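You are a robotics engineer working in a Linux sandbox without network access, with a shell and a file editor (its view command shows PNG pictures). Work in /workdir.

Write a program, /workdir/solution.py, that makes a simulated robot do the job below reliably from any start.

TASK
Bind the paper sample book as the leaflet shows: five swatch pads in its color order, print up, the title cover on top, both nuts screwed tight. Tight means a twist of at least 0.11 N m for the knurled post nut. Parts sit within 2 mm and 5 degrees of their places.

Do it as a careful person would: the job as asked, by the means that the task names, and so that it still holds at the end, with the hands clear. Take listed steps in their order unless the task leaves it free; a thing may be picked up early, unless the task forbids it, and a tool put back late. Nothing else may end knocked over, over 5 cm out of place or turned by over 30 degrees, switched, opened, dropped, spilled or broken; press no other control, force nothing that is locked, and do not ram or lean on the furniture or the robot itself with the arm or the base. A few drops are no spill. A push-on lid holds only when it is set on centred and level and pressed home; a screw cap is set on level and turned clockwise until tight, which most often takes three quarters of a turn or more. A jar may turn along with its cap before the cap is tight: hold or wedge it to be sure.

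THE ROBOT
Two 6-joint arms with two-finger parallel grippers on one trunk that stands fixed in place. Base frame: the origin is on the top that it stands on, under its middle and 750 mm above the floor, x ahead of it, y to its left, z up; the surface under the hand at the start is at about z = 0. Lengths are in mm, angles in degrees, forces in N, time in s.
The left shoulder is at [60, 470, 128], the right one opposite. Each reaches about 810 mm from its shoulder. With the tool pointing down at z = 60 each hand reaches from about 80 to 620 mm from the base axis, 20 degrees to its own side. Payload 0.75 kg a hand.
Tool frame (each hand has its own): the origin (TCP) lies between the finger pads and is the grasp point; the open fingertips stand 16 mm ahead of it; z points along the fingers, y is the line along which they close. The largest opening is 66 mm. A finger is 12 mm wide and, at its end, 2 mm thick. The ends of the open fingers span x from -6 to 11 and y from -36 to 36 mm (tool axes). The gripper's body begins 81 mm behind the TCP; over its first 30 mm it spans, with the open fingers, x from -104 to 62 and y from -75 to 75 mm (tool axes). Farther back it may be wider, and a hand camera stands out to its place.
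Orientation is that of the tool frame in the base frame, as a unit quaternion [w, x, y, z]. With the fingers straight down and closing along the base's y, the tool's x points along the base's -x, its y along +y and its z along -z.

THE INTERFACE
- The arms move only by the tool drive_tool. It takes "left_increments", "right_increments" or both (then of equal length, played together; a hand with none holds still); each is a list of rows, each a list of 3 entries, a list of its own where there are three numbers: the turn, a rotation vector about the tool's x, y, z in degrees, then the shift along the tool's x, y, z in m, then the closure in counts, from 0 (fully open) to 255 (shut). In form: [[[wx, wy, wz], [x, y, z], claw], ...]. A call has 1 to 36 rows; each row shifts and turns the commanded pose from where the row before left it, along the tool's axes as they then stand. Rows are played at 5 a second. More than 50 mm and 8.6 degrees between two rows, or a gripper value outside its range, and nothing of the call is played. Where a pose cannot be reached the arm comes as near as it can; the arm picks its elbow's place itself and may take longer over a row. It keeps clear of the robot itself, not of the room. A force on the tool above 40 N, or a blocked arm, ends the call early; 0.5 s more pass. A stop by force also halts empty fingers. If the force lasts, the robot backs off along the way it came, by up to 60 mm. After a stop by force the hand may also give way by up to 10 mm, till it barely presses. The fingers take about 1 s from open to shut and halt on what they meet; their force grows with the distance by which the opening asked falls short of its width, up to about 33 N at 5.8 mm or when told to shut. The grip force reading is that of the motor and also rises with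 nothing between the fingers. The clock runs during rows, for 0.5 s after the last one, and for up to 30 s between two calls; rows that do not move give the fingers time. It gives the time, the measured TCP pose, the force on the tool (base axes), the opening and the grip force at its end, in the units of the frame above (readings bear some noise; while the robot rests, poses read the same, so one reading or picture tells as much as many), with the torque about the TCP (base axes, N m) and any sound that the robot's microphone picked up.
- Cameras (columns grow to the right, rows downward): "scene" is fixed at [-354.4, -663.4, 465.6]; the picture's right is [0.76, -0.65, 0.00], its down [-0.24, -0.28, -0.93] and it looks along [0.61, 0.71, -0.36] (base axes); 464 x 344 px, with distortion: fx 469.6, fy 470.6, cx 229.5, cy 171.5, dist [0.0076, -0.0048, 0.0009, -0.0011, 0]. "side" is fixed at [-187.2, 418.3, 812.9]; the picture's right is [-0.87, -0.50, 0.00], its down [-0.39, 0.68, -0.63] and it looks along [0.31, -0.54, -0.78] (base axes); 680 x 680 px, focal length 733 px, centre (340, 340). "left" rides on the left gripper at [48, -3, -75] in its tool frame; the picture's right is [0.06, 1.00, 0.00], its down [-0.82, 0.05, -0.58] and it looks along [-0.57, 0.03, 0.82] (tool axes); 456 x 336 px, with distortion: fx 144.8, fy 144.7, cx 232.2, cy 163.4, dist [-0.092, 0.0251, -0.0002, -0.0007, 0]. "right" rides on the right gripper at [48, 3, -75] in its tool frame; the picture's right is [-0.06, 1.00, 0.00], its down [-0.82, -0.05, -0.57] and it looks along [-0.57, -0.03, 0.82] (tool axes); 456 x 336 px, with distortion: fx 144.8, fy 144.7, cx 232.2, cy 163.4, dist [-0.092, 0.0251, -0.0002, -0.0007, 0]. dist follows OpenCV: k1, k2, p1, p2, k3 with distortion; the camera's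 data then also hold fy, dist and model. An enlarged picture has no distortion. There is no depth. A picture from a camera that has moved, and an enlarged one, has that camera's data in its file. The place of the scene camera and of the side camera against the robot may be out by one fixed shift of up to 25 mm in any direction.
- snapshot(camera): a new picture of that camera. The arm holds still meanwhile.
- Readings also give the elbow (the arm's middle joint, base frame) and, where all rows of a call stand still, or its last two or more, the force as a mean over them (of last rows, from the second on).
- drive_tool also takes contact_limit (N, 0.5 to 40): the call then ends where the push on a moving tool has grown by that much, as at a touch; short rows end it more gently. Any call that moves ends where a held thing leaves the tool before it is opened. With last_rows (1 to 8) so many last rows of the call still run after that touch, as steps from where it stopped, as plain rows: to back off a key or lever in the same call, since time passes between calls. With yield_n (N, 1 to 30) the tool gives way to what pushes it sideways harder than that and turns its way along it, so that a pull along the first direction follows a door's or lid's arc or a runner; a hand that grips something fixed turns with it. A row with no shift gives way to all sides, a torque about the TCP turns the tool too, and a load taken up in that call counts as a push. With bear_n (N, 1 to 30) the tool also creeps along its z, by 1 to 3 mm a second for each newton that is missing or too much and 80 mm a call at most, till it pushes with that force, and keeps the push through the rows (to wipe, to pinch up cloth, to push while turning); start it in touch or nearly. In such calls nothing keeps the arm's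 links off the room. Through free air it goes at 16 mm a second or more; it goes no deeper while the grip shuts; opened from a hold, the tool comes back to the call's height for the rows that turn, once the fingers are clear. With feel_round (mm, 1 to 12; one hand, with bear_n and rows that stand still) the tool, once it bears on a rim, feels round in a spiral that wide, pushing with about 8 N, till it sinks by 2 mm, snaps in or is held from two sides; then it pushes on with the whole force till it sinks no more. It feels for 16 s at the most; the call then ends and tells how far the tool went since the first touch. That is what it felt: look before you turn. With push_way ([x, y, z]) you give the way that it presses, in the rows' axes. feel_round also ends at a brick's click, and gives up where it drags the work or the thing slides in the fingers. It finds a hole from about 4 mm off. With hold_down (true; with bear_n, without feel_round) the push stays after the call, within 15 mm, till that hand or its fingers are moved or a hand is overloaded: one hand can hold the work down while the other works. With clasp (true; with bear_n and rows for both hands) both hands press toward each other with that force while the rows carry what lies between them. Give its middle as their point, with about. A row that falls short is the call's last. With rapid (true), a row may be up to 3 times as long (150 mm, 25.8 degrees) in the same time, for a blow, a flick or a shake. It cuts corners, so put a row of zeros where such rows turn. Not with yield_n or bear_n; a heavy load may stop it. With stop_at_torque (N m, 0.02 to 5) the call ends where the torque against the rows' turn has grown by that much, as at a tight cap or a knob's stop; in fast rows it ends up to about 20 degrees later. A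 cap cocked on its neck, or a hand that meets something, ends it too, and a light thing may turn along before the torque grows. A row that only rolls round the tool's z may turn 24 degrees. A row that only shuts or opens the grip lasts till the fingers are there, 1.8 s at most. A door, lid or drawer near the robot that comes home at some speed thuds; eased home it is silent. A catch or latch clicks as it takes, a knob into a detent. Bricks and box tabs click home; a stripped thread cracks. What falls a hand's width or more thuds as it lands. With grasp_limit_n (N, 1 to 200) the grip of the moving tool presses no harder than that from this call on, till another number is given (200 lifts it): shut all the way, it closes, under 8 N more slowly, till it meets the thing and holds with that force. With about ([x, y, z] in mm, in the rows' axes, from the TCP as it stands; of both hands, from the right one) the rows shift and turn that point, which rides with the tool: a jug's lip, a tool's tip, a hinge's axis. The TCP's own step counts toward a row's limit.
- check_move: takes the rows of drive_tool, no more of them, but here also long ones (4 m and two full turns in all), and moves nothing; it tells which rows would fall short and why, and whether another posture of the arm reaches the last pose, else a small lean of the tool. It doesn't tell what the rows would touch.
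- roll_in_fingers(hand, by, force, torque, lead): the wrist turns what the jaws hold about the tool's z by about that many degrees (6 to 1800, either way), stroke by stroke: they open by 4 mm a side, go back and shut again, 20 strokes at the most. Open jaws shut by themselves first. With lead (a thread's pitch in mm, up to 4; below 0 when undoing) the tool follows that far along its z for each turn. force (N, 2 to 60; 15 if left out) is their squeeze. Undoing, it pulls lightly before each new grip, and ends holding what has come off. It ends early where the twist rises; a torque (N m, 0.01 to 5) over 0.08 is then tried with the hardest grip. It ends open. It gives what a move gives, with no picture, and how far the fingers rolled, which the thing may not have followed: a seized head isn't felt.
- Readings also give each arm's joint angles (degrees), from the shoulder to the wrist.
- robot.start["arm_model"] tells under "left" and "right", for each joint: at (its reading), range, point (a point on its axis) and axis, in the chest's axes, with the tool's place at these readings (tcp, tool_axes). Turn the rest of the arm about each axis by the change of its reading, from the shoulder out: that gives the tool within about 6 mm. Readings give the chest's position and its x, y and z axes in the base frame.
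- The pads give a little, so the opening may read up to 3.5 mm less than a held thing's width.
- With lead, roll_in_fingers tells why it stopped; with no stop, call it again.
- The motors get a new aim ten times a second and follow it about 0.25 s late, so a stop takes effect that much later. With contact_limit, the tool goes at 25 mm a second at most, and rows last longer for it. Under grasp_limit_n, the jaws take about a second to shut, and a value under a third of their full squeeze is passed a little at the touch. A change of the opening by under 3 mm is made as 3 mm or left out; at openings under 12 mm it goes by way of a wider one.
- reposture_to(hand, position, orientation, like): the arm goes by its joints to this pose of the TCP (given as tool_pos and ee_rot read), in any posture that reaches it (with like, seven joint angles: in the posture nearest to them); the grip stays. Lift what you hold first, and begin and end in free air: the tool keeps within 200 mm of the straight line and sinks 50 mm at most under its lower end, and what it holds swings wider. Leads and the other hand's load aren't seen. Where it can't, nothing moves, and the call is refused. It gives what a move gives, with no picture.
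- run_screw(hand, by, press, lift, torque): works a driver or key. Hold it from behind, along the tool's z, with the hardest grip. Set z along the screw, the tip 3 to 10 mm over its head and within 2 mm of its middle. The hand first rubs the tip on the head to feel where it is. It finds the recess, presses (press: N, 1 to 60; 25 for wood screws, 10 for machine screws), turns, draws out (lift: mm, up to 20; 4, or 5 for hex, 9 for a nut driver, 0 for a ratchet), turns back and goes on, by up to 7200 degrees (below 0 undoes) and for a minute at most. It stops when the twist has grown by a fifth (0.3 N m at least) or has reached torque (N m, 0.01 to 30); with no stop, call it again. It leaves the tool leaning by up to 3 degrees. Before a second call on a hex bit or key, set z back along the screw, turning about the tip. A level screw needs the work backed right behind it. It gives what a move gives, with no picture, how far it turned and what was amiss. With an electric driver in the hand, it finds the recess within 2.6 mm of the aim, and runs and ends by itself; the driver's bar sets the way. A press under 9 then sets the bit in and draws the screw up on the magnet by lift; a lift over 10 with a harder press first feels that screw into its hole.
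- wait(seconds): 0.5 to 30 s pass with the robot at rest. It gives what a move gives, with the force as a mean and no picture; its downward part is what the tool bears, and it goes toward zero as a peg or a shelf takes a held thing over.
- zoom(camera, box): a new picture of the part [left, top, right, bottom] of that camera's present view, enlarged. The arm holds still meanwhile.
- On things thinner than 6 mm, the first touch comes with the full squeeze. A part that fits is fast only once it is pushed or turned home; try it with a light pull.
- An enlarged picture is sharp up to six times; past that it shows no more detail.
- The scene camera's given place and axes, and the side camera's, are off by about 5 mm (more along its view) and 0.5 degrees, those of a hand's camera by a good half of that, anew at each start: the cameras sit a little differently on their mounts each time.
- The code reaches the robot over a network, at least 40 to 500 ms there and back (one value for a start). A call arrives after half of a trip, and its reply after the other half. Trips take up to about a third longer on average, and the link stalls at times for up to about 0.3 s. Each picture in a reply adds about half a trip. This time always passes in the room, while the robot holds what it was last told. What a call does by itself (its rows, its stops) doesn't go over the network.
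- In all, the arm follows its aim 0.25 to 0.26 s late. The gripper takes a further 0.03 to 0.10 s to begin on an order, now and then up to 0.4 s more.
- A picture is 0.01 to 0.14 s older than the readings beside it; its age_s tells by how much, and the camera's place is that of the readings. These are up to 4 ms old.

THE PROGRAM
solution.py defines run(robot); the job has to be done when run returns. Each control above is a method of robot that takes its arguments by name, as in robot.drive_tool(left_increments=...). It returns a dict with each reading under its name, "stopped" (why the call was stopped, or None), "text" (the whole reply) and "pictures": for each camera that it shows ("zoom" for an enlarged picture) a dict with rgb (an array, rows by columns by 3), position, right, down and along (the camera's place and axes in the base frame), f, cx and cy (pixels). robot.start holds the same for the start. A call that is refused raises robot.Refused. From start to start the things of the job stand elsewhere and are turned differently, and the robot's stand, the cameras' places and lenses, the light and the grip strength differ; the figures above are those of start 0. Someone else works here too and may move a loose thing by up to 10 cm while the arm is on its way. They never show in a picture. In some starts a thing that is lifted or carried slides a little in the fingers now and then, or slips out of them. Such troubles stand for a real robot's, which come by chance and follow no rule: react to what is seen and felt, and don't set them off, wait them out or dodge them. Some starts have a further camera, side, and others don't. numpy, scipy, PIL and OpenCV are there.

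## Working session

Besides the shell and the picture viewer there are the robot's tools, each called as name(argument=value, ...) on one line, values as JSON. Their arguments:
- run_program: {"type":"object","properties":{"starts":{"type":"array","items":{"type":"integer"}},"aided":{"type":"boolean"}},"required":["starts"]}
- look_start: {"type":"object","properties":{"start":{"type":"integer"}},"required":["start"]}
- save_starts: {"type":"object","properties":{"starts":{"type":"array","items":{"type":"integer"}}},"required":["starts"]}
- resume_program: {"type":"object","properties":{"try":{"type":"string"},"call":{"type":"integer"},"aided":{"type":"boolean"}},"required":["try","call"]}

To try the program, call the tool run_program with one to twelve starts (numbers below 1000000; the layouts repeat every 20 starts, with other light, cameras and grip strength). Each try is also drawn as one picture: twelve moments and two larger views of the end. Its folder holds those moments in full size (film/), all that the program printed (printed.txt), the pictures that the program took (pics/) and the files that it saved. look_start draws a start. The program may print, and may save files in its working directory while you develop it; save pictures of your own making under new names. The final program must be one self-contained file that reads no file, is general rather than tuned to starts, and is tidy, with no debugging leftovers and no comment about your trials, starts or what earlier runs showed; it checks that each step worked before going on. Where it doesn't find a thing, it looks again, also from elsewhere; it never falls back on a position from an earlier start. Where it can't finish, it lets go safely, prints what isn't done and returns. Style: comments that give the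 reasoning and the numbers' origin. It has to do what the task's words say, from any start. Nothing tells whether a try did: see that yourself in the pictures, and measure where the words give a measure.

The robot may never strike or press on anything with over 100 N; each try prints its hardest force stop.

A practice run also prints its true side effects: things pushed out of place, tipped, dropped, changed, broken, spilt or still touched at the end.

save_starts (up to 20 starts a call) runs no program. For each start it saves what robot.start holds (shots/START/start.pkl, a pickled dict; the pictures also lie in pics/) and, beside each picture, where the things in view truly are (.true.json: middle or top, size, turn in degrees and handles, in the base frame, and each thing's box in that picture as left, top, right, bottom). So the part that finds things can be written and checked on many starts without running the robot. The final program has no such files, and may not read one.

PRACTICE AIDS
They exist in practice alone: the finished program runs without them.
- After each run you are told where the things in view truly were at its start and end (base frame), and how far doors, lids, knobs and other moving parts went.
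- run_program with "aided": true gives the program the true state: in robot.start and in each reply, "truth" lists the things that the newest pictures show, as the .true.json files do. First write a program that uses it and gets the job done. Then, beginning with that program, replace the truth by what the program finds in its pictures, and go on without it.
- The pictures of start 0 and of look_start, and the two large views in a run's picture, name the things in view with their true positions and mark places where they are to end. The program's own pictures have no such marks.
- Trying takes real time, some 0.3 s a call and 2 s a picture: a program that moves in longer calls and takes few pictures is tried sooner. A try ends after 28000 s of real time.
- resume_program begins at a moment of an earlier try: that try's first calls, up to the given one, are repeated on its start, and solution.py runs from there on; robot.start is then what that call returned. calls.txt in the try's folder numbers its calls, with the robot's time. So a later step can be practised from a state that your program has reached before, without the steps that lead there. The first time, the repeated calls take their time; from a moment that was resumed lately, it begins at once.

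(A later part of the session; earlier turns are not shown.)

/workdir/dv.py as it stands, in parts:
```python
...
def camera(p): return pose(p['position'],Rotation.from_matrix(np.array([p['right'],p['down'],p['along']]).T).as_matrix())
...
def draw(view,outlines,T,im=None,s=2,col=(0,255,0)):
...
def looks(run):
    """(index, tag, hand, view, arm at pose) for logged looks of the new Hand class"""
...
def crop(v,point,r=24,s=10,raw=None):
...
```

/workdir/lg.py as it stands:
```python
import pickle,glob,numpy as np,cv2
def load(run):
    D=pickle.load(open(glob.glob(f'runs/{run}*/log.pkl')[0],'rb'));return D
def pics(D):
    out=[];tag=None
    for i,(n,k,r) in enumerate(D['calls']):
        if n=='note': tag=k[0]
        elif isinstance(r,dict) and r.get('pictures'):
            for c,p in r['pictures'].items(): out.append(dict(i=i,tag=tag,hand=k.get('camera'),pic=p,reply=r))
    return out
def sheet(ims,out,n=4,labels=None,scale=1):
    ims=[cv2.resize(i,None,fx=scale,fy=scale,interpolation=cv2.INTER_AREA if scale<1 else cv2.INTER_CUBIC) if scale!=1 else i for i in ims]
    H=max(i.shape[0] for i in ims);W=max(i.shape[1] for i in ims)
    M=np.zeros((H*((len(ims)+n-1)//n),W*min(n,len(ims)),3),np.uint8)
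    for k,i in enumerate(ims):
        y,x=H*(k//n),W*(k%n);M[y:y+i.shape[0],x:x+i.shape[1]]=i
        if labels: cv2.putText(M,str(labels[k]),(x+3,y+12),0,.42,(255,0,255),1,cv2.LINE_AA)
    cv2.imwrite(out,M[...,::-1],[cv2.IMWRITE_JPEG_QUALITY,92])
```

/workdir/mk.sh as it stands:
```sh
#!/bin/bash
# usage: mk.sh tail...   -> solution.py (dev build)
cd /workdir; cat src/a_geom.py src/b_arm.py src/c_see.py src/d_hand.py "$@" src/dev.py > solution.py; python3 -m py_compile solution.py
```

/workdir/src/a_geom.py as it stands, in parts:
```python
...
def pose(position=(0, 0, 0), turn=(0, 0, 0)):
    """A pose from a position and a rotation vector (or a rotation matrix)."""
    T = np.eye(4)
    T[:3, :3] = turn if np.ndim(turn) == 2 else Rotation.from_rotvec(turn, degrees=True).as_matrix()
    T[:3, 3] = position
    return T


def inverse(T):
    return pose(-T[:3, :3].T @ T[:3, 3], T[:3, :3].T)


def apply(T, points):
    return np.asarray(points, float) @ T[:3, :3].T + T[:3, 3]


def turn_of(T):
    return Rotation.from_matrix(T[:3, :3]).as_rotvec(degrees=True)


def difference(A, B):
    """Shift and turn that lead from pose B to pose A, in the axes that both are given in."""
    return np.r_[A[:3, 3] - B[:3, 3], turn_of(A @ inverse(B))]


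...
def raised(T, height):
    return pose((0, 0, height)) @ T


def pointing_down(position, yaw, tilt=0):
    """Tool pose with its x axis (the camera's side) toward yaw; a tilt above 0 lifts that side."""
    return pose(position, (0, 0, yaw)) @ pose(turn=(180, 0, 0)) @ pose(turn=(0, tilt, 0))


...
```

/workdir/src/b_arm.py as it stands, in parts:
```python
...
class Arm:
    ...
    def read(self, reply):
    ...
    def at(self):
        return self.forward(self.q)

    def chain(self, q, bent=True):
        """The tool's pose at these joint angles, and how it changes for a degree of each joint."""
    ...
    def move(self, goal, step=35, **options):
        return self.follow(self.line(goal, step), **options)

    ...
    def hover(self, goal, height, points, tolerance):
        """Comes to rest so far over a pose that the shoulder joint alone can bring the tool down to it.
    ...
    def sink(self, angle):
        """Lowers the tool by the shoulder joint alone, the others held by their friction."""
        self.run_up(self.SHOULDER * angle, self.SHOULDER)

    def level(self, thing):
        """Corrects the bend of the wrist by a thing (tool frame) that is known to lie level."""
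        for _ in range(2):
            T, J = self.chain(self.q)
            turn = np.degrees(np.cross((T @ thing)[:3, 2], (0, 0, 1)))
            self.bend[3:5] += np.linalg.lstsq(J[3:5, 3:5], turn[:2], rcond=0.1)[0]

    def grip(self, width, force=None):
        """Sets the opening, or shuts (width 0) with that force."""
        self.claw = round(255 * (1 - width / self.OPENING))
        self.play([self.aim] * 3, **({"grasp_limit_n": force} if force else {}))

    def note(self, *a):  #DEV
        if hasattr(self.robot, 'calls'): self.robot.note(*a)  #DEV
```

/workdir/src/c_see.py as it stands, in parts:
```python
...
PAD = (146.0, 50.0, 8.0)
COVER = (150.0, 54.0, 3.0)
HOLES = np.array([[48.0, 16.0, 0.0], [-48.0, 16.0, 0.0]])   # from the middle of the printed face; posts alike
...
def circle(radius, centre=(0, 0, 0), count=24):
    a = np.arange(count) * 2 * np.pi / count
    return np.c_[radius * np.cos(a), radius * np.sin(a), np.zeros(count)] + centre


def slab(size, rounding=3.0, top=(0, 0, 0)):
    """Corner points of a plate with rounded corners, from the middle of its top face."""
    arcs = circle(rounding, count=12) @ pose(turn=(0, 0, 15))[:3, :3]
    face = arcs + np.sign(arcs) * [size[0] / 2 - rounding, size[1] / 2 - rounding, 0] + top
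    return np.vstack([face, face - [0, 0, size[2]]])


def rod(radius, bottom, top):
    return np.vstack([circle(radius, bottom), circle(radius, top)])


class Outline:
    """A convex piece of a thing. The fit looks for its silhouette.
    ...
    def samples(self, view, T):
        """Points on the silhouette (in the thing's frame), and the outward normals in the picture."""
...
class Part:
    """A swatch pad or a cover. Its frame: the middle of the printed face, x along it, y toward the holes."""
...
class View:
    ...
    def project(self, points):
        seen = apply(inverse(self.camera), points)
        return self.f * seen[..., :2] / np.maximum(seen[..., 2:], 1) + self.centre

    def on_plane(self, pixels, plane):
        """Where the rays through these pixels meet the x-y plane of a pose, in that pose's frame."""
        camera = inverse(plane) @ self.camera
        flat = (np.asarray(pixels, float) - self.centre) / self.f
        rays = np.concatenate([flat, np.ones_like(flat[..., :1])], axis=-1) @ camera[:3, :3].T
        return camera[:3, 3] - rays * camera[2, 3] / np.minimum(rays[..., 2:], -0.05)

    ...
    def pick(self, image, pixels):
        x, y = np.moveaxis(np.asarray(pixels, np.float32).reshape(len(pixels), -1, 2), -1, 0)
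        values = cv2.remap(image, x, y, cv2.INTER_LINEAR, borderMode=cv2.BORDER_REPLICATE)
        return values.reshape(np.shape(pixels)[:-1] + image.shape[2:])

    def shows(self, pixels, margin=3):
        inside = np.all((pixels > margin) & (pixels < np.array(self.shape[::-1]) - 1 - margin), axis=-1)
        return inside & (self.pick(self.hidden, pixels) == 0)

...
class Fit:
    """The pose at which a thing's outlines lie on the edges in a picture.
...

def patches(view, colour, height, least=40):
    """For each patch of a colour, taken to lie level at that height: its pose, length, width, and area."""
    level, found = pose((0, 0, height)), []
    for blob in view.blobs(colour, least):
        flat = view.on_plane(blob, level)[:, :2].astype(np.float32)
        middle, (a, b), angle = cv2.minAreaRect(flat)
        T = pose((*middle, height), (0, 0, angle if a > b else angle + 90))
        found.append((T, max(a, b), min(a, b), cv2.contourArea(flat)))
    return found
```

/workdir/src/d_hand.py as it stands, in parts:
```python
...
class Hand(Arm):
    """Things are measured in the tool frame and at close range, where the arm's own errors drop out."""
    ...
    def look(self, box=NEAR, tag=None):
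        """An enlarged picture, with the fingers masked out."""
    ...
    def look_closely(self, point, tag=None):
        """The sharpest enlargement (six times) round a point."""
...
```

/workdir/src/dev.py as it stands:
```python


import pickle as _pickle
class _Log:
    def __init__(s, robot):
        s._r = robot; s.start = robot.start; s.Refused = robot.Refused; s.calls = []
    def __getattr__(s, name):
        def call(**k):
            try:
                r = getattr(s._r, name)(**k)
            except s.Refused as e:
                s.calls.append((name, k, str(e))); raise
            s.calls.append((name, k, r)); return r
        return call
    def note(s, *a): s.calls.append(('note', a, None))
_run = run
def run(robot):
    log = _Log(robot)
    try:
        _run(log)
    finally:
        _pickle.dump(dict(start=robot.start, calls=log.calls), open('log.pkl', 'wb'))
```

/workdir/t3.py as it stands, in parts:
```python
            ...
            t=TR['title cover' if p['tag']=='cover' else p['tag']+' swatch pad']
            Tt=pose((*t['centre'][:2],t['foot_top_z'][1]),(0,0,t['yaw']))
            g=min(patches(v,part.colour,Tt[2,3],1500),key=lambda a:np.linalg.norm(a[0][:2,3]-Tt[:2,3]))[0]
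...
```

run_program(starts=[5,101], aided=true)

```text
start 5: the program ran to its end; ended at 60 s after 33 calls; force stops 0; side effects: none; picture: runs/010_start5/film.png
truly, at the start (base frame, mm): purple swatch pad middle [322.0, 190.0, 24.0], turned -87.0 degrees; green swatch pad middle [152.0, 181.0, 24.0], turned -87.0 degrees; yellow swatch pad middle [178.0, -269.0, 24.0], turned -87.0 degrees; orange swatch pad middle [348.0, -259.0, 24.0], turned 93.0 degrees; red swatch pad middle [237.0, 186.0, 24.0], turned 93.0 degrees; title cover middle [335.0, -34.0, 21.0], turned -87.0 degrees; knurled post nut middle [58.0, -139.0, 7.0], turned 139.0 degrees; knurled post nut middle [133.0, -164.0, 19.0], turned -37.0 degrees; white swatch pad middle [263.0, -264.0, 24.0], turned -87.0 degrees; leaflet middle [518.0, 11.0, 133.0], turned -90.0 degrees; sample book board middle [250.0, -39.0, 10.0], turned -87.0 degrees; back cover middle [225.0, -40.0, 38.0], turned -87.0 degrees
truly, at the end (base frame, mm): purple swatch pad middle [322.0, 190.0, 24.0], turned -87.0 degrees; green swatch pad middle [152.0, 181.0, 24.0], turned -87.0 degrees; yellow swatch pad middle [178.0, -269.0, 24.0], turned -87.0 degrees; orange swatch pad middle [348.0, -259.0, 24.0], turned 93.0 degrees; red swatch pad middle [237.0, 186.0, 24.0], turned 93.0 degrees; title cover middle [335.0, -34.0, 21.0], turned -87.0 degrees; knurled post nut middle [58.0, -139.0, 7.0], turned 139.0 degrees; knurled post nut middle [133.0, -164.0, 19.0], turned -37.0 degrees; white swatch pad middle [263.0, -264.0, 24.0], turned -87.0 degrees; back cover middle [225.0, -40.0, 38.0], turned -87.0 degrees; sample book board middle [250.0, -39.0, 10.0], turned -87.0 degrees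; leaflet middle [518.0, 11.0, 133.0], turned -90.0 degrees; tied bouquet middle [513.0, 622.0, 221.0], turned -90.0 degrees; glass jar middle [497.0, 615.0, 79.0], turned -90.0 degrees

start 101: the program ran to its end; ended at 52 s after 33 calls; force stops 0; side effects: none; picture: runs/010_start101/film.png
truly, at the start (base frame, mm): purple swatch pad middle [372.0, 240.0, 24.0], turned -87.0 degrees; green swatch pad middle [202.0, 231.0, 24.0], turned -87.0 degrees; yellow swatch pad middle [228.0, -219.0, 24.0], turned -87.0 degrees; orange swatch pad middle [398.0, -209.0, 24.0], turned 93.0 degrees; red swatch pad middle [287.0, 236.0, 24.0], turned 93.0 degrees; title cover middle [385.0, 16.0, 21.0], turned -87.0 degrees; knurled post nut middle [138.0, 66.0, 7.0], turned 7.0 degrees; knurled post nut middle [187.0, 7.0, 19.0], turned 41.0 degrees; back cover middle [275.0, 10.0, 38.0], turned -87.0 degrees; sample book board middle [300.0, 11.0, 10.0], turned -87.0 degrees; white swatch pad middle [313.0, -214.0, 24.0], turned -87.0 degrees; leaflet middle [606.0, 36.0, 133.0], turned -79.0 degrees
truly, at the end (base frame, mm): purple swatch pad middle [372.0, 240.0, 24.0], turned -87.0 degrees; green swatch pad middle [202.0, 231.0, 24.0], turned -87.0 degrees; yellow swatch pad middle [228.0, -219.0, 24.0], turned -87.0 degrees; orange swatch pad middle [398.0, -209.0, 24.0], turned 93.0 degrees; red swatch pad middle [287.0, 236.0, 24.0], turned 93.0 degrees; title cover middle [385.0, 16.0, 21.0], turned -87.0 degrees; knurled post nut middle [138.0, 66.0, 7.0], turned 7.0 degrees; knurled post nut middle [187.0, 7.0, 19.0], turned 41.0 degrees; white swatch pad middle [313.0, -214.0, 24.0], turned -87.0 degrees; back cover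 middle [275.0, 10.0, 38.0], turned -87.0 degrees; sample book board middle [300.0, 11.0, 10.0], turned -87.0 degrees; leaflet middle [606.0, 36.0, 133.0], turned -79.0 degrees
```

```bash
cd /workdir && cat > t5.py <<'E'
from dv import *
ims=[];lab=[]
for r in('010_start5','010_start101'):
    for o in looks(r).values():
        if o['tag'] in('post','side','post side'): ims.append(o['pic']['rgb']);lab.append('%s %s %d f%d'%(o['hand'],o['tag'],o['i'],o['v'].f))
sheet(ims,'v/t1.jpg',4,lab)
E
python3 t5.py
```

```text
(no output)
```

View /workdir/v/t1.jpg

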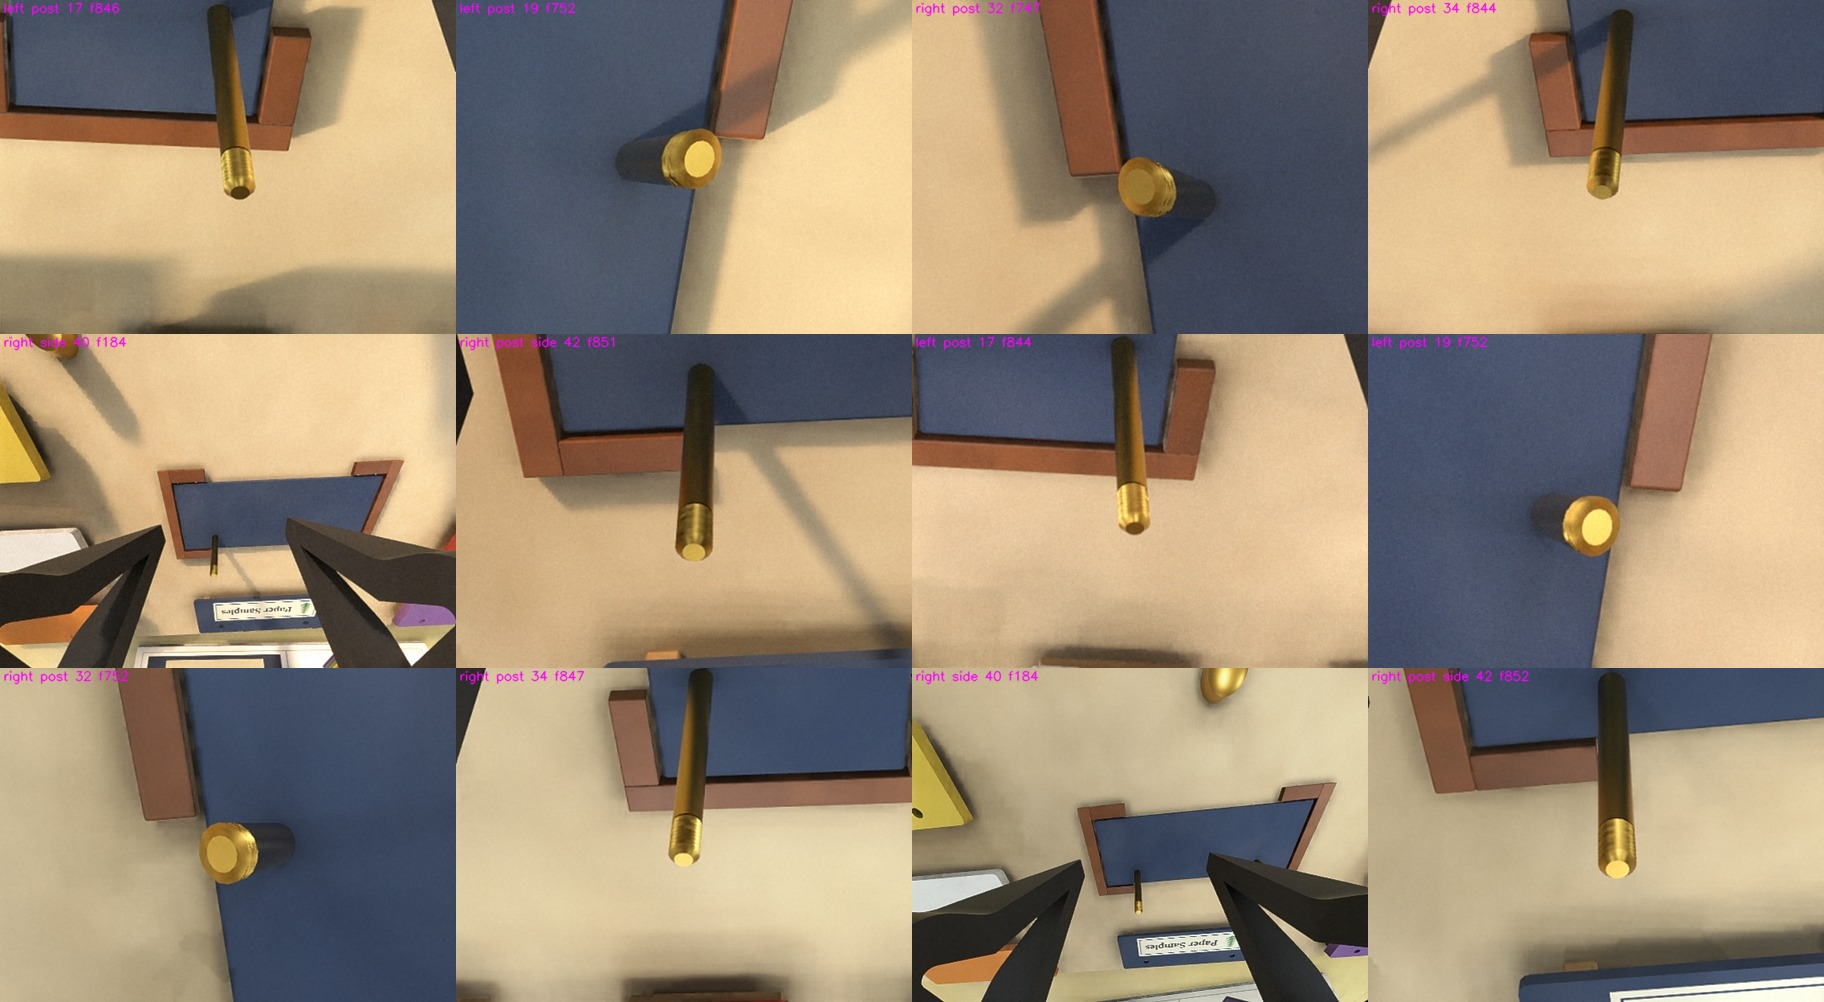

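```bash
cd /workdir && python3 - <<'E'
s=open('src/c_see.py').read()
s=s.replace('''def patches(''','''def search(view, outlines, T, reach):
    """Tries every shift of some outlines in the picture, up to so many pixels; for small shiny things.

    Gives the best shift, and from 0 to 1 how much of the outlines then lies on edges that run their way."""
    points, normals = map(np.concatenate, zip(*(o.samples(view, T) for o in outlines)))
    logs = np.log(cv2.GaussianBlur(view.rgb, (0, 0), 1.0) + 20)
    slopes = [cv2.Sobel(logs, cv2.CV_32F, *order) / 8 for order in ((1, 0), (0, 1))]
    steps = np.arange(-reach, reach + 1)
    shifts = np.stack(np.meshgrid(steps, steps), axis=-1).reshape(-1, 2)
    pixels = view.project(apply(T, points))[:, None] + shifts
    gx, gy = (view.pick(slope, pixels) for slope in slopes)
    nx, ny = normals.T[..., None, None]
    across, along = np.linalg.norm(gx * nx + gy * ny, axis=2), np.linalg.norm(gx * ny - gy * nx, axis=2)
    clear = np.maximum(across - along, 0) * view.shows(pixels)
    score = np.mean(clear / (clear + 0.05), axis=0)
    return shifts[score.argmax()], score.max()


def patches(''')
open('src/c_see.py','w').write(s)
E
cat > t5.py <<'E'
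from dv import *
import itertools
back=[Outline(slab(COVER,.3),'navy')]
C=[]
for r in('010_start5','010_start101'):
    L=list(looks(r).values())
    for j,o in enumerate(L):
        if o['tag']=='post':
            st=[x for x in L[:j] if x['tag']=='stack'][-1];v=st['v']
            g=min(patches(v,'navy',15,1500),key=lambda x:np.linalg.norm(x[0][:2,3]-st['at'][:2,3]))[0]
            if g[0,1]<0: g=g@pose(turn=(0,0,180))
            f=Fit(v,back,g,[15,15,15,5,5,10]);S=o['at']@inverse(st['at'])@f.T
            k=0 if L[j-1]['tag']=='stack' else 1
            C.append((o,S,HOLES[k]))
def model(h,rt,ch,R): return [Outline(circle(rt,h+[0,0,50]),spacing=2.5),Outline(np.vstack([rod(R,h+[0,0,44],h+[0,0,50-ch]),circle(rt,h+[0,0,50])]),spacing=3)]
base=[]
for o,S,h in C:
    sh,sc=search(o['v'],model(h,1.5,2,2.5),S,24);v=o['v'];top=S@pose((0,0,50))
    d=v.on_plane(v.project(apply(top,h))+sh,top)-h;base.append(S@pose(d));print(sh,round(sc,2),d)
for rt,ch,R in [(r,2,2.5) for r in(1.3,1.4,1.5,1.6)]+[(1.5,c,2.5) for c in(1,1.5,2,2.5,3)]+[(1.5,2,R) for R in(2.3,2.4,2.5,2.6,2.7)]:
    print(rt,ch,R,np.array([search(o['v'],model(h,rt,ch,R),B,4)[1] for (o,S,h),B in zip(C,base)]))
ims=[]
for (o,S,h),B in zip(C,base):
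    im,put=crop(o['v'],apply(B,h+[0,0,48]),45,5,o['pic']['rgb']);put(model(h,1.5,2,2.5),B);ims.append(im)
sheet(ims,'v/t1.jpg',4)
E
python3 t5.py
```

```text
[9 3] 0.64 [0.56 1.51 0.  ]
[ 12 -17] 0.65 [-1.5   0.93  0.  ]
[21 20] 0.56 [-1.82 -1.96  0.  ]
[20 11] 0.55 [-2.29 -2.9   0.  ]
[-8  9] 0.59 [ 2.02 -1.06  0.  ]
[-7 22] 0.7 [ 1.9 -0.4  0. ]
[ 0 14] 0.61 [-1.15  0.2   0.  ]
[4 5] 0.49 [-1.12 -0.52 -0.  ]
1.3 2 2.5 [0.61 0.54 0.46 0.54 0.58 0.58 0.5  0.47]
1.4 2 2.5 [0.63 0.64 0.49 0.56 0.59 0.62 0.52 0.48]
1.5 2 2.5 [0.63 0.68 0.52 0.55 0.59 0.68 0.58 0.48]
1.6 2 2.5 [0.65 0.68 0.52 0.55 0.59 0.69 0.59 0.46]
1.5 1 2.5 [0.66 0.7  0.6  0.57 0.61 0.72 0.62 0.53]
1.5 1.5 2.5 [0.66 0.7  0.56 0.57 0.61 0.7  0.61 0.51]
1.5 2 2.5 [0.63 0.68 0.52 0.55 0.59 0.68 0.58 0.48]
1.5 2.5 2.5 [0.62 0.66 0.5  0.52 0.58 0.66 0.55 0.45]
1.5 3 2.5 [0.62 0.61 0.5  0.49 0.57 0.67 0.51 0.44]
1.5 2 2.3 [0.63 0.56 0.41 0.52 0.59 0.56 0.45 0.44]
1.5 2 2.4 [0.64 0.62 0.46 0.54 0.58 0.6  0.52 0.46]
1.5 2 2.5 [0.63 0.68 0.52 0.55 0.59 0.68 0.58 0.48]
1.5 2 2.6 [0.63 0.71 0.59 0.56 0.6  0.74 0.66 0.5 ]
1.5 2 2.7 [0.63 0.73 0.63 0.54 0.59 0.77 0.71 0.49]
```

View /workdir/v/t1.jpg

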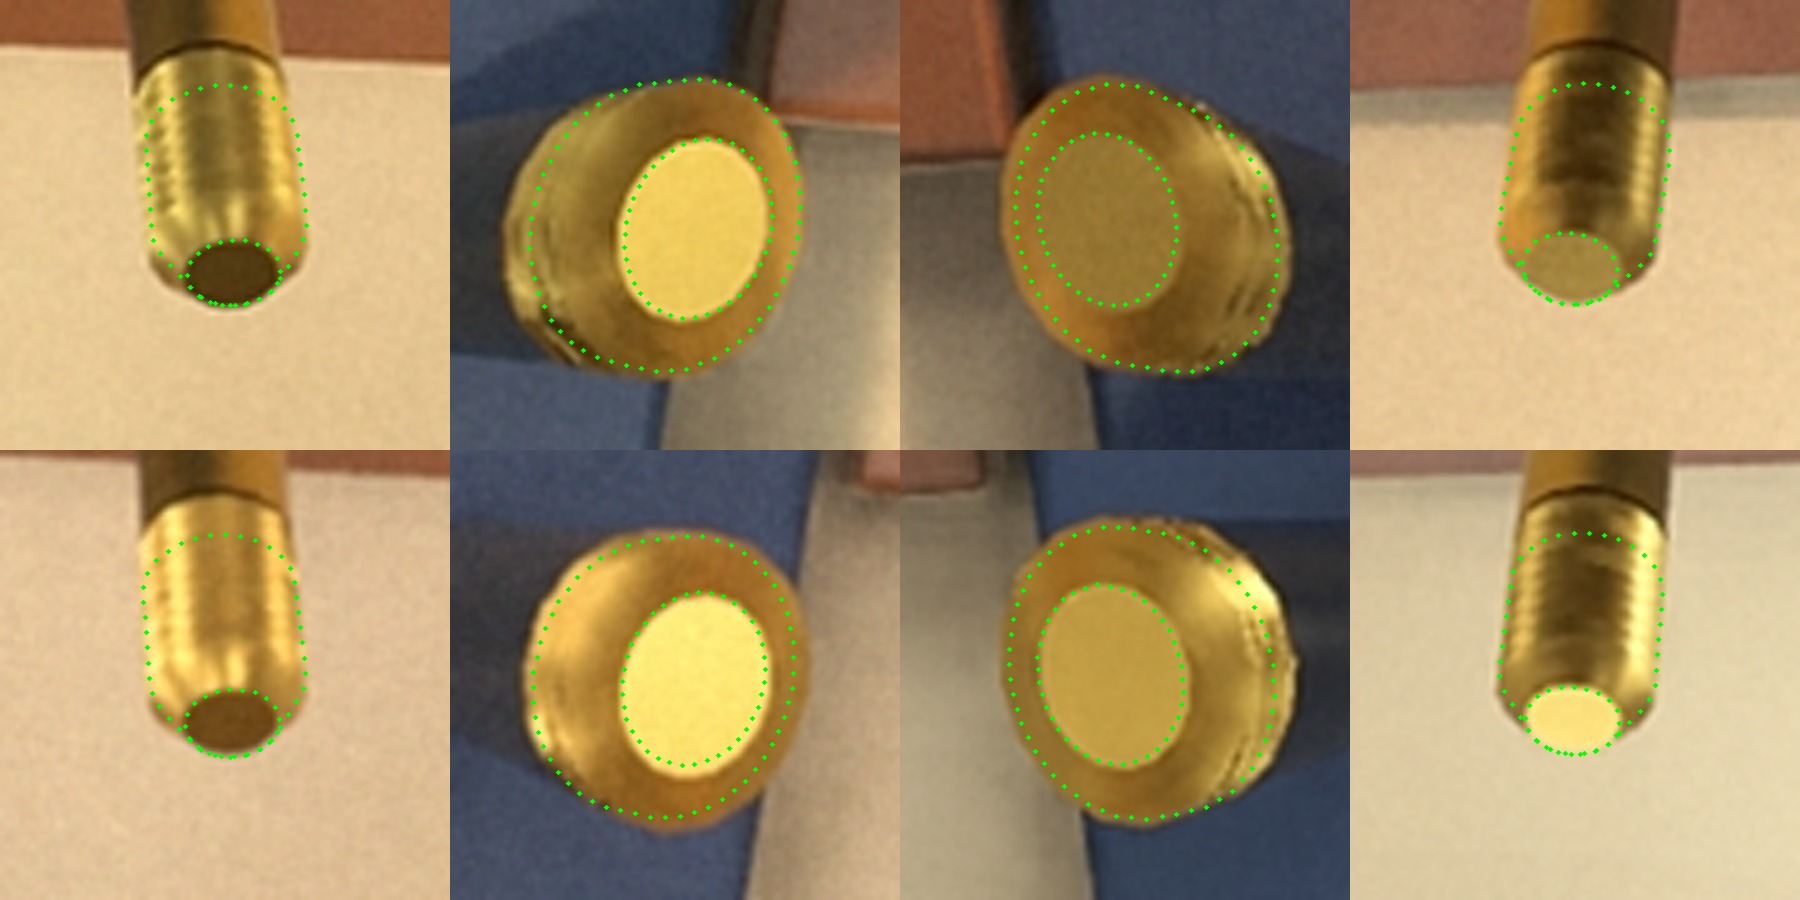

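```bash
cd /workdir && cat > t5.py <<'E'
from dv import *
nest=[Outline(slab((31.7,72.4,4),.3,(s*68.35,0,1)),'wood') for s in(-1,1)]
C=[];ims=[]
for r in('010_start5','010_start101'):
    L=list(looks(r).values())
    for j,o in enumerate(L):
        if o['tag']=='post':
            st=[x for x in L[:j] if x['tag']=='stack'][-1];v=st['v']
            g=min(patches(v,'navy',15,1500),key=lambda x:np.linalg.norm(x[0][:2,3]-st['at'][:2,3]))[0]
            if g[0,1]<0: g=g@pose(turn=(0,0,180))
            f=Fit(v,nest,g,[15,15,15,5,5,10]);S=o['at']@inverse(st['at'])@f.T
            k=0 if L[j-1]['tag']=='stack' else 1
            if k==0: print(f.share,difference(S,pose(S[:3,3],(0,0,-87))),S[2,3]);ims.append(draw(v,nest,f.T,s=3)[:800,440:900])
            C.append((o,S,HOLES[k]))
def model(h,rt,ch,R): return [Outline(circle(rt,h+[0,0,50]),spacing=2.5),Outline(np.vstack([rod(R,h+[0,0,42],h+[0,0,50-ch]),circle(rt,h+[0,0,50])]),spacing=3)]
base=[]
for o,S,h in C:
    sh,sc=search(o['v'],model(h,1.5,1,2.5),S,30);v=o['v'];top=S@pose((0,0,50))
    d=v.on_plane(v.project(apply(top,h))+sh,top)-h;base.append(S@pose(d));print(sh,round(sc,2),d)
for rt,ch,R in [(r,1,2.5) for r in(1.4,1.5,1.6,1.7)]+[(1.55,c,2.5) for c in(.5,1,1.5,2)]+[(1.55,1,R) for R in(2.4,2.5,2.6,2.7)]:
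    print(rt,ch,R,np.array([search(o['v'],model(h,rt,ch,R),B,4)[1] for (o,S,h),B in zip(C,base)]))
sheet(ims,'v/t1.jpg',4)
E
python3 t5.py
```

```text
0.6756756756756757 [ 0.    0.    0.   -1.57  1.15 -2.64] 16.910713484425585
0.7364864864864865 [ 0.    0.    0.   -1.31 -0.37 -1.91] 15.251040720254533
0.7302631578947368 [ 0.    0.    0.    1.89 -1.06 -1.77] 14.641322314411498
0.64 [ 0.    0.    0.   -1.25 -0.47  1.29] 14.969759007382748
[ 1 12] 0.73 [ 2.61  0.47 -0.  ]
[6 4] 0.75 [0.3 0.7 0. ]
[3 0] 0.65 [-0.02 -0.32  0.  ]
[4 7] 0.64 [-1.53 -0.47  0.  ]
[3 7] 0.7 [1.57 0.65 0.  ]
[ 4 -4] 0.79 [-0.36  0.35  0.  ]
[-4  0] 0.73 [0.02 0.41 0.  ]
[0 8] 0.6 [-1.82  0.18  0.  ]
1.4 1 2.5 [0.73 0.7  0.62 0.65 0.7  0.75 0.69 0.59]
1.5 1 2.5 [0.73 0.76 0.65 0.64 0.7  0.79 0.74 0.6 ]
1.6 1 2.5 [0.73 0.77 0.64 0.63 0.69 0.8  0.73 0.59]
1.7 1 2.5 [0.72 0.74 0.56 0.61 0.67 0.76 0.63 0.58]
1.55 0.5 2.5 [0.69 0.77 0.65 0.6  0.63 0.8  0.73 0.58]
1.55 1 2.5 [0.74 0.77 0.65 0.64 0.7  0.8  0.74 0.6 ]
1.55 1.5 2.5 [0.73 0.75 0.64 0.63 0.7  0.79 0.73 0.58]
1.55 2 2.5 [0.72 0.72 0.61 0.61 0.68 0.78 0.71 0.55]
1.55 1 2.4 [0.74 0.7  0.59 0.6  0.7  0.76 0.66 0.58]
1.55 1 2.5 [0.74 0.77 0.65 0.64 0.7  0.8  0.74 0.6 ]
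1.55 1 2.6 [0.71 0.79 0.66 0.63 0.67 0.8  0.75 0.58]
1.55 1 2.7 [0.68 0.75 0.61 0.6  0.63 0.76 0.71 0.59]
```

View /workdir/v/t1.jpg

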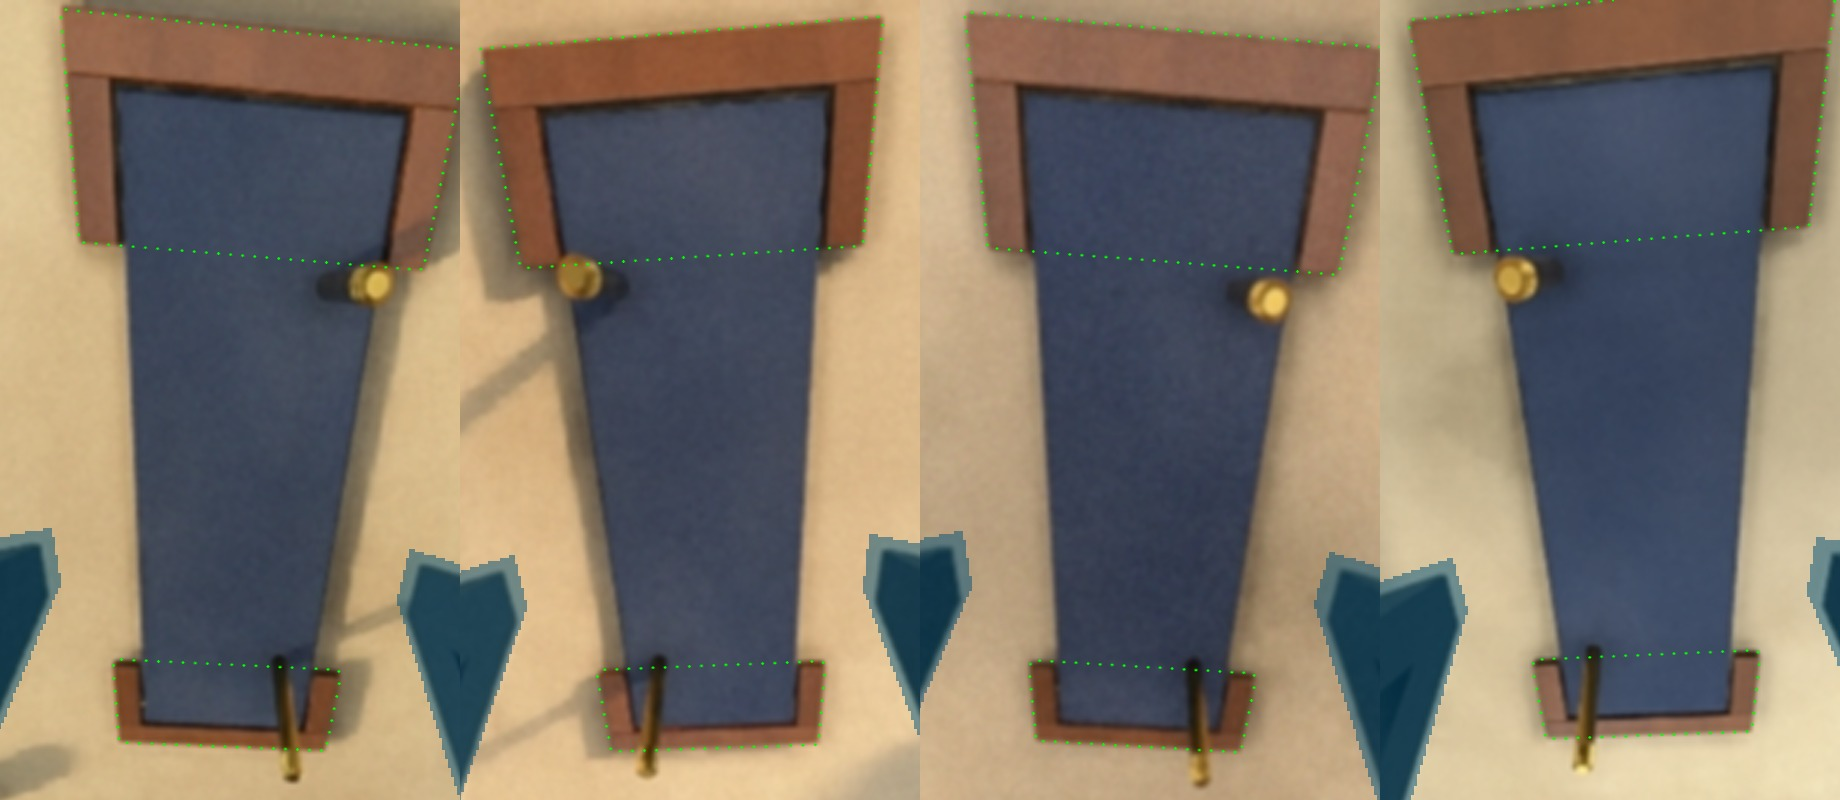

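```bash
cd /workdir && cat > src/x2.py <<'E'

def P(*a): print(*[np.round(x,2) if isinstance(x,(np.ndarray,float,np.floating)) else x for x in a])
NEST=[Outline(slab((31.7,72.4,3),.3,(s*68.35,0,0)),'wood') for s in(-1,1)]
TIP=[Outline(circle(1.55),spacing=2.5),Outline(np.vstack([rod(2.5,(0,0,-7),(0,0,-1)),circle(1.55)]),spacing=3)]
def posts(a,S):
    top=S@pose((0,0,50));rays=[];sc=[]
    for hole in HOLES:
        v=a.look_closely(apply(top,hole),'post');sh,s=search(v,TIP,top@pose(hole),30);sc.append(s)
        rays.append(v.on_plane(v.project(apply(top,hole))+sh,top))
    cam=apply(inverse(top),v.camera[:3,3])
    tips=cam+(np.array(rays)-cam)*96/np.linalg.norm(rays[0]-rays[1])
    d=tips[0]-tips[1];T=pose(tips.mean(0),(0,0,np.degrees(np.arctan2(d[1],d[0]))))@pose(-HOLES.mean(0))
    P('  posts',np.array(sc),difference(T,np.eye(4)))
    return top@T@pose((0,0,-50))
def run(robot):
    np.set_printoptions(suppress=True,linewidth=200)
    H={h:Hand(robot,h) for h in('left','right')}
    truth={}
    for t in robot.start['truth']: truth.setdefault(t['name'],[]).append(t)
    def tp(n,z=None):
        t=truth[n][0];return pose((*t['centre'][:2],z or t['foot_top_z'][1]),(0,0,t['yaw']))
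    for a in H.values(): a.move(pointing_down([270,a.side*270,230],a.side*90));a.look(tag='survey')
    back=Part('back','navy',COVER);back.body=NEST;top=back;low=0
    S={h:tp('back cover',15) for h in H}
    last=None
    for name,h in(('purple','left'),('green','left'),('yellow','right'),('orange','right'),('red','left'),('title','right' if S['left'][1,3]<-15 else 'left')):
        a=H[h]
        if last and last is not a: last.move(pointing_down([270,last.side*270,230],last.side*90))
        last=a
        part=Part(name,'navy',COVER) if name=='title' else Part(name,name,PAD)
        G=pose((0,0,-8+16),(0,0,180 if a.side>0 else 0))@pose((-2.5,0,0),(180,0,0))   # tool in part frame
        def hoverpose(): return S[h]@pose((0,0,50+5+part.thickness))@G
        a.move(raised(hoverpose(),30))
        for k in range(3):
            if k: a.hover(raised(hoverpose(),-5),5,np.zeros((1,3)),2)
            v=a.look(tag='stack')
            g=S[h]@pose((0,0,low))
            if k==0 and name in('purple','yellow'):
                g2=min(patches(v,top.colour,g[2,3],1500),key=lambda x:np.linalg.norm(x[0][:2,3]-g[:2,3]))[0]
                g=g2 if abs(turn_of(inverse(g)@g2)[2])<90 else g2@pose(turn=(0,0,180))
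            f=Fit(v,top.body,g,[15,15,15,5,5,10])
            X=inverse(a.at)@f.T;a.level(X);new=a.at@X@pose((0,0,-low))
            P(name,'stack',f.share,difference(new,S[h]),a.bend[3:5]);S[h]=new
            if k: break
        S[h]=posts(a,S[h])
        Sq,SX,Sb=a.q.copy(),inverse(a.at)@S[h],a.bend.copy()
        a.move(raised(a.at,35))
        T=tp('title cover' if name=='title' else name+' swatch pad')
        for k in range(2):
            if k==0: a.move(raised(T@G,90))
            a.move(raised(T@G,50))
            v=a.look(tag='part')
            g=min(patches(v,part.colour,T[2,3],1500),key=lambda x:np.linalg.norm(x[0][:2,3]-T[:2,3]))[0]
            if abs(turn_of(inverse(T)@g)[2])>90: g=g@pose(turn=(0,0,180))
            f=Fit(v,part.body,g,[15,15,15,5,5,10]);f=Fit(v,part.body+part.holes,f.T,[3]*6,(4,2.5,2.5))
            X=inverse(a.at)@f.T;a.level(X);new=a.at@X
            d=difference(new,T);P('  part',f.share,d,a.bend[3:5]);T=new
            if np.linalg.norm(d[:2])<12: break
        a.sink(a.hover(T@G,14,np.array([[48.,0,0],[-48,0,0]]),1.2))
        P('  at grip',difference(a.at,T@G))
        a.grip(0,12)
        a.move(raised(a.at,90),step=20)
        def inhand(I):
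            v=a.look(tag='held');f=Fit(v,part.body,a.at@I,[4,2,4,1,5,2]);f=Fit(v,part.body+part.holes,f.T,[3]*6,(4,2.5,2.5))
            I=inverse(a.at)@f.T;P('  held',f.share,difference(inverse(I),G),a.width);return I
        I=inverse(G);a.bend=Sb
        contact=lambda: S[h]@pose((0,0,50+part.thickness))@inverse(I)
        a.move(raised(contact(),40))
        I=inhand(I)
        for attempt in range(4):
            ang=a.hover(contact(),5,apply(I,HOLES-[0,0,part.thickness]),.45)
            hv=robot.calls[-1][1][1:3]
            near=0 if a.side<0 else 1
            a.look_closely(apply(a.at@I,HOLES[near]),'through');robot.note('model',S[h],a.at@I,near,part.thickness)
            rel=lambda: difference(inverse(S[h])@a.at@I,pose((0,0,50+part.thickness)))
            P('  hover',rel(),*hv)
            a.sink(ang+(-9)/a.chain(a.q)[1][2,1])
            I=inhand(I);P('  sunk',rel(),a.force)
            a.look_closely(apply(a.at@I,HOLES[near]),'through2');robot.note('model',S[h],a.at@I,near,part.thickness)
            if rel()[2]<-3: break
            a.move(raised(a.at,10))
        else: return
        a.move(S[h]@pose((0,0,low+part.thickness+1.5))@inverse(I),step=5)
        I=inhand(I);P('  down',rel(),a.force,'want',low-50)
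        a.grip(66);a.look(tag='open')
        a.move(raised(a.at,max(110-a.at[2,3],10)),step=15)
        top=part;low+=part.thickness
    a.look(tag='end')
    a.move(pointing_down([270,a.side*270,230],a.side*90))
E
./mk.sh src/x2.py
```

```text
(no output)
```

run_program(starts=[5], aided=true)

```text
start 5: the program ran to its end; ended at 538 s after 283 calls; force stops 0; side effects: none; picture: runs/011_start5/film.png
truly, at the start (base frame, mm): purple swatch pad middle [322.0, 190.0, 24.0], turned -87.0 degrees; green swatch pad middle [152.0, 181.0, 24.0], turned -87.0 degrees; yellow swatch pad middle [178.0, -269.0, 24.0], turned -87.0 degrees; orange swatch pad middle [348.0, -259.0, 24.0], turned 93.0 degrees; red swatch pad middle [237.0, 186.0, 24.0], turned 93.0 degrees; title cover middle [335.0, -34.0, 21.0], turned -87.0 degrees; knurled post nut middle [58.0, -139.0, 7.0], turned 139.0 degrees; knurled post nut middle [133.0, -164.0, 19.0], turned -37.0 degrees; white swatch pad middle [263.0, -264.0, 24.0], turned -87.0 degrees; leaflet middle [518.0, 11.0, 133.0], turned -90.0 degrees; sample book board middle [250.0, -39.0, 10.0], turned -87.0 degrees; back cover middle [225.0, -40.0, 38.0], turned -87.0 degrees
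truly, at the end (base frame, mm): purple swatch pad middle [226.0, -40.0, 18.0], turned -86.0 degrees; green swatch pad middle [225.0, -40.0, 26.0], turned -86.0 degrees; yellow swatch pad middle [225.0, -40.0, 34.0], turned -86.0 degrees; orange swatch pad middle [226.0, -40.0, 42.0], turned -86.0 degrees; red swatch pad middle [223.0, -41.0, 61.0], turned -84.0 degrees; title cover middle [224.0, -44.0, 68.0], turned -87.0 degrees; knurled post nut middle [58.0, -139.0, 7.0], turned 139.0 degrees; knurled post nut middle [133.0, -164.0, 19.0], turned -37.0 degrees; white swatch pad middle [263.0, -264.0, 24.0], turned -87.0 degrees; back cover middle [225.0, -40.0, 38.0], turned -86.0 degrees; sample book board middle [250.0, -39.0, 10.0], turned -87.0 degrees; leaflet middle [518.0, 11.0, 133.0], turned -90.0 degrees; tied bouquet middle [513.0, 622.0, 221.0], turned -90.0 degrees; glass jar middle [497.0, 615.0, 79.0], turned -90.0 degrees
 [0.55 0.58] [ 0.28  0.11  0.52  0.    0.   -0.13]
  part 1.0 [-3.45  3.86  0.59  0.    0.   -2.17] [-1.84  1.08]
  at grip [-1.01  0.54  1.01 -0.09  0.26  0.08]
  held 0.99 [-1.07 -0.04  0.51 -1.24 -0.52 -0.04] 49.4
  hover [-0.78  0.14  4.86  0.43  0.58 -0.09] 3 0.29
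  held 0.98 [-1.04 -0.02  0.47 -1.32 -0.43 -0.06] 49.4
  sunk [ 0.32 -0.4  -8.81 -0.24 -1.04 -0.21] [-2.6 -3.2  0.6]
  held 0.94 [-0.77  0.08  0.16 -1.89  1.55  0.2 ] 49.4
  down [ -1.52   0.44 -32.15   0.62  -1.88  -0.19] [0.  0.8 4.1] want -34.0
orange stack 1.0 [ 0.33  1.45 -0.19 -0.   -0.    0.17] [-1.29  1.05]
orange stack 0.99 [-0.02 -0.38 -0.24 -0.   -0.   -0.09] [-1.33  1.32]
  posts [0.56 0.56] [ 0.06 -0.22  0.52  0.    0.   -0.01]
  part 1.0 [-2.1   3.54  0.97  0.    0.   -1.93] [-2.24  1.42]
  at grip [ 0.55 -0.14 -2.77 -0.07 -0.09 -0.17]
  held 0.98 [-0.01 -0.2  -2.59 -0.33 -0.24 -0.28] 49.4
  hover [-0.84  0.07  4.65  0.38  1.15 -0.14] 9 0.36
  held 0.98 [ 0.3  -0.2  -2.67 -0.51  2.14 -0.14] 49.4
  sunk [  0.18  -0.8  -10.31  -0.28  -2.68  -0.22] [-1.5 -1.6  1.7]
  held 0.98 [ 0.89  0.   -3.24 -1.96  8.37  0.25] 49.4
  down [ -0.38   0.15 -13.47   1.54  -5.57  -0.24] [0.  2.1 5.4] want -26.0
red stack 0.98 [-1.82  6.11 13.03 -0.    0.   -0.36] [-1.86  7.05]
red stack 0.95 [-0.7  -0.38 -0.62  0.   -0.    0.21] [-1.08  7.38]
  posts [0.24 0.51] [1.8  0.72 3.77 0.   0.   2.55]
  part 1.0 [-3.77 -5.21  2.28 -0.    0.   -2.92] [-2.23  1.62]
  at grip [-0.02  0.51 -0.68  0.51 -0.3  -0.51]
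  held 0.99 [ 0.93  0.3  -0.3  -0.79 -0.65 -0.41] 49.4
  hover [ 0.66 -0.26  4.94  0.26 -0.41 -0.38] 9 0.82
  held 0.99 [ 0.94  0.19 -0.33 -0.42 -0.67 -0.4 ] 49.4
  sunk [ 1.11  0.04 -6.86 -0.32  0.67 -0.33] [-1.1  3.   1.2]
  held 1.0 [ 0.49  0.22 -0.22 -0.55 -2.7  -0.37] 49.4
  down [  2.48   0.81 -13.33   0.21   1.63   0.1 ] [  3.5 -12.1   0.7] want -18.0
title stack 0.72 [-0.93 -4.33 -0.35  0.    0.    2.35] [-2.44  1.56]
title stack 0.83 [ 1.28 -1.22  2.24  0.    0.    0.42] [-3.49  0.83]
  posts [0.1  0.25] [-1.38 -0.29  5.51  0.    0.   -4.01]
  part 1.0 [-2.18  2.66  1.38  0.    0.   -2.3 ] [-1.64  1.15]
  at grip [0.71 1.34 1.22 0.14 0.14 0.01]
  held 0.88 [-1.72 -0.26  1.16 -0.34 -0.25  0.04] 53.4
  hover [-0.79  0.54  3.67 -0.08  1.08  0.15] 8 0.44
  held 0.95 [-2.45  0.   -0.25 -2.23 -4.59  0.21] 53.4
  sunk [ 0.29  0.35 -3.91  1.23  4.53 -0.17] [-3.3 -5.5  7.2]
  held 0.96 [-3.16  0.06 -0.99 -2.67 -8.78  0.25] 53.4
  down [-0.24  0.69 -4.02  0.63  4.48 -0.15] [-1.3 -5.2  5.2] want -10.0
```

```bash
cd /workdir && head -22 runs/011_start5/printed.txt; cat > t6.py <<'E'
from dv import *
import sys
run=sys.argv[1];D=load(run);L=looks(run);ims=[];lab=[]
TIP=[Outline(circle(1.55),spacing=6),Outline(circle(2.5,(0,0,-1)),spacing=6)]
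for i,o in L.items():
    if o['tag'] in('through','through2'):
        _,S,T,near,th=D['calls'][i+1][1]
        im,put=crop(o['v'],apply(T,HOLES[near]),50,3,o['pic']['rgb']);put(TIP,S@pose(HOLES[near]+[0,0,50]),(255,0,0));put([Outline(circle(2.9,HOLES[near]),spacing=8)],T);put([Outline(circle(2.9,HOLES[near]-[0,0,th]),spacing=8)],T,(0,255,255))
        ims.append(im);lab.append('%s %d'%(o['tag'],i))
sheet(ims,'v/t1.jpg',6,lab)
E
python3 t6.py 011; cp v/t1.jpg v/t2.jpg; cat > t1.py <<'E'
from dv import *
import sys
D=load(sys.argv[1])
P=pics(D)
if len(sys.argv)>2: P=[p for p in P if eval(sys.argv[2],dict(i=p['i'],t=p['tag'],h=p['hand']))]
sheet([p['pic']['rgb'] for p in P],'v/t1.jpg',4 if len(P)<=16 else 6,[p['hand'][0]+' '+str(p['tag'])+' %d'%p['i'] for p in P],1 if len(P)<=16 else .66)
E
python3 t1.py 011 "i>190 and i<330 and t in ('held','open','stack','post')"
```

```text
purple stack 0.64 [-4.5  -0.44  2.26  0.    0.   -2.65] [-2.81  2.66]
purple stack 0.67 [ 0.28 -2.56  0.5  -0.   -0.   -0.2 ] [-2.26  2.24]
  posts [0.66 0.74] [ 0.24  0.26  1.03  0.    0.   -0.16]
  part 1.0 [-2.97 -2.52  2.04 -0.    0.   -2.78] [-1.79  1.75]
  at grip [-1.04 -0.28 -0.44 -0.32  0.47  0.02]
  held 0.99 [ 0.17  0.15 -0.98 -0.08 -0.09 -0.14] 49.4
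  hover [ 0.33 -0.43  7.57 -0.29 -0.32  0.02] 9 0.62
  held 0.98 [ 0.19  0.15 -1.08 -0.11  0.07 -0.14] 49.4
  sunk [-0.93 -0.88 -5.47 -0.75  0.81  0.08] [-1.   4.2  0.4]
  held 0.89 [ 0.22  0.51 -2.11 -2.3   0.04 -0.2 ] 49.4
  down [ -0.18  -0.46 -47.29   1.95   0.09   0.26] [ 0.7 -1.8  1.8] want -50
green stack 0.93 [-1.29 -2.73  1.44  0.   -0.    0.56] [-1.44  0.21]
green stack 0.92 [ 0.27  1.43 -0.63  0.   -0.   -0.1 ] [-1.64  0.73]
  posts [0.72 0.74] [-0.64  0.51 -0.05  0.    0.   -0.13]
  part 1.0 [-6.1  -3.42  2.19 -0.    0.   -3.06] [-2.34  1.47]
  at grip [ 0.3   0.32 -1.09 -0.09 -0.04 -0.01]
  held 0.99 [-0.97  0.21 -1.53 -0.43  0.22 -0.23] 49.4
  hover [ 0.52 -0.12  4.77  0.22 -0.4   0.04] 3 0.3
  held 0.99 [-0.88  0.22 -1.62 -0.51  0.68 -0.24] 49.4
  sunk [-0.86 -0.98 -7.12 -0.27  0.36  0.03] [-2.2  5.1  0.3]
  held 0.89 [-0.57  0.42 -2.52 -1.89  1.92 -0.36] 49.4
  down [ -0.45  -0.75 -39.67   1.08  -0.89   0.  ] [-0.2 -2.6  2.8] want -42.0
```

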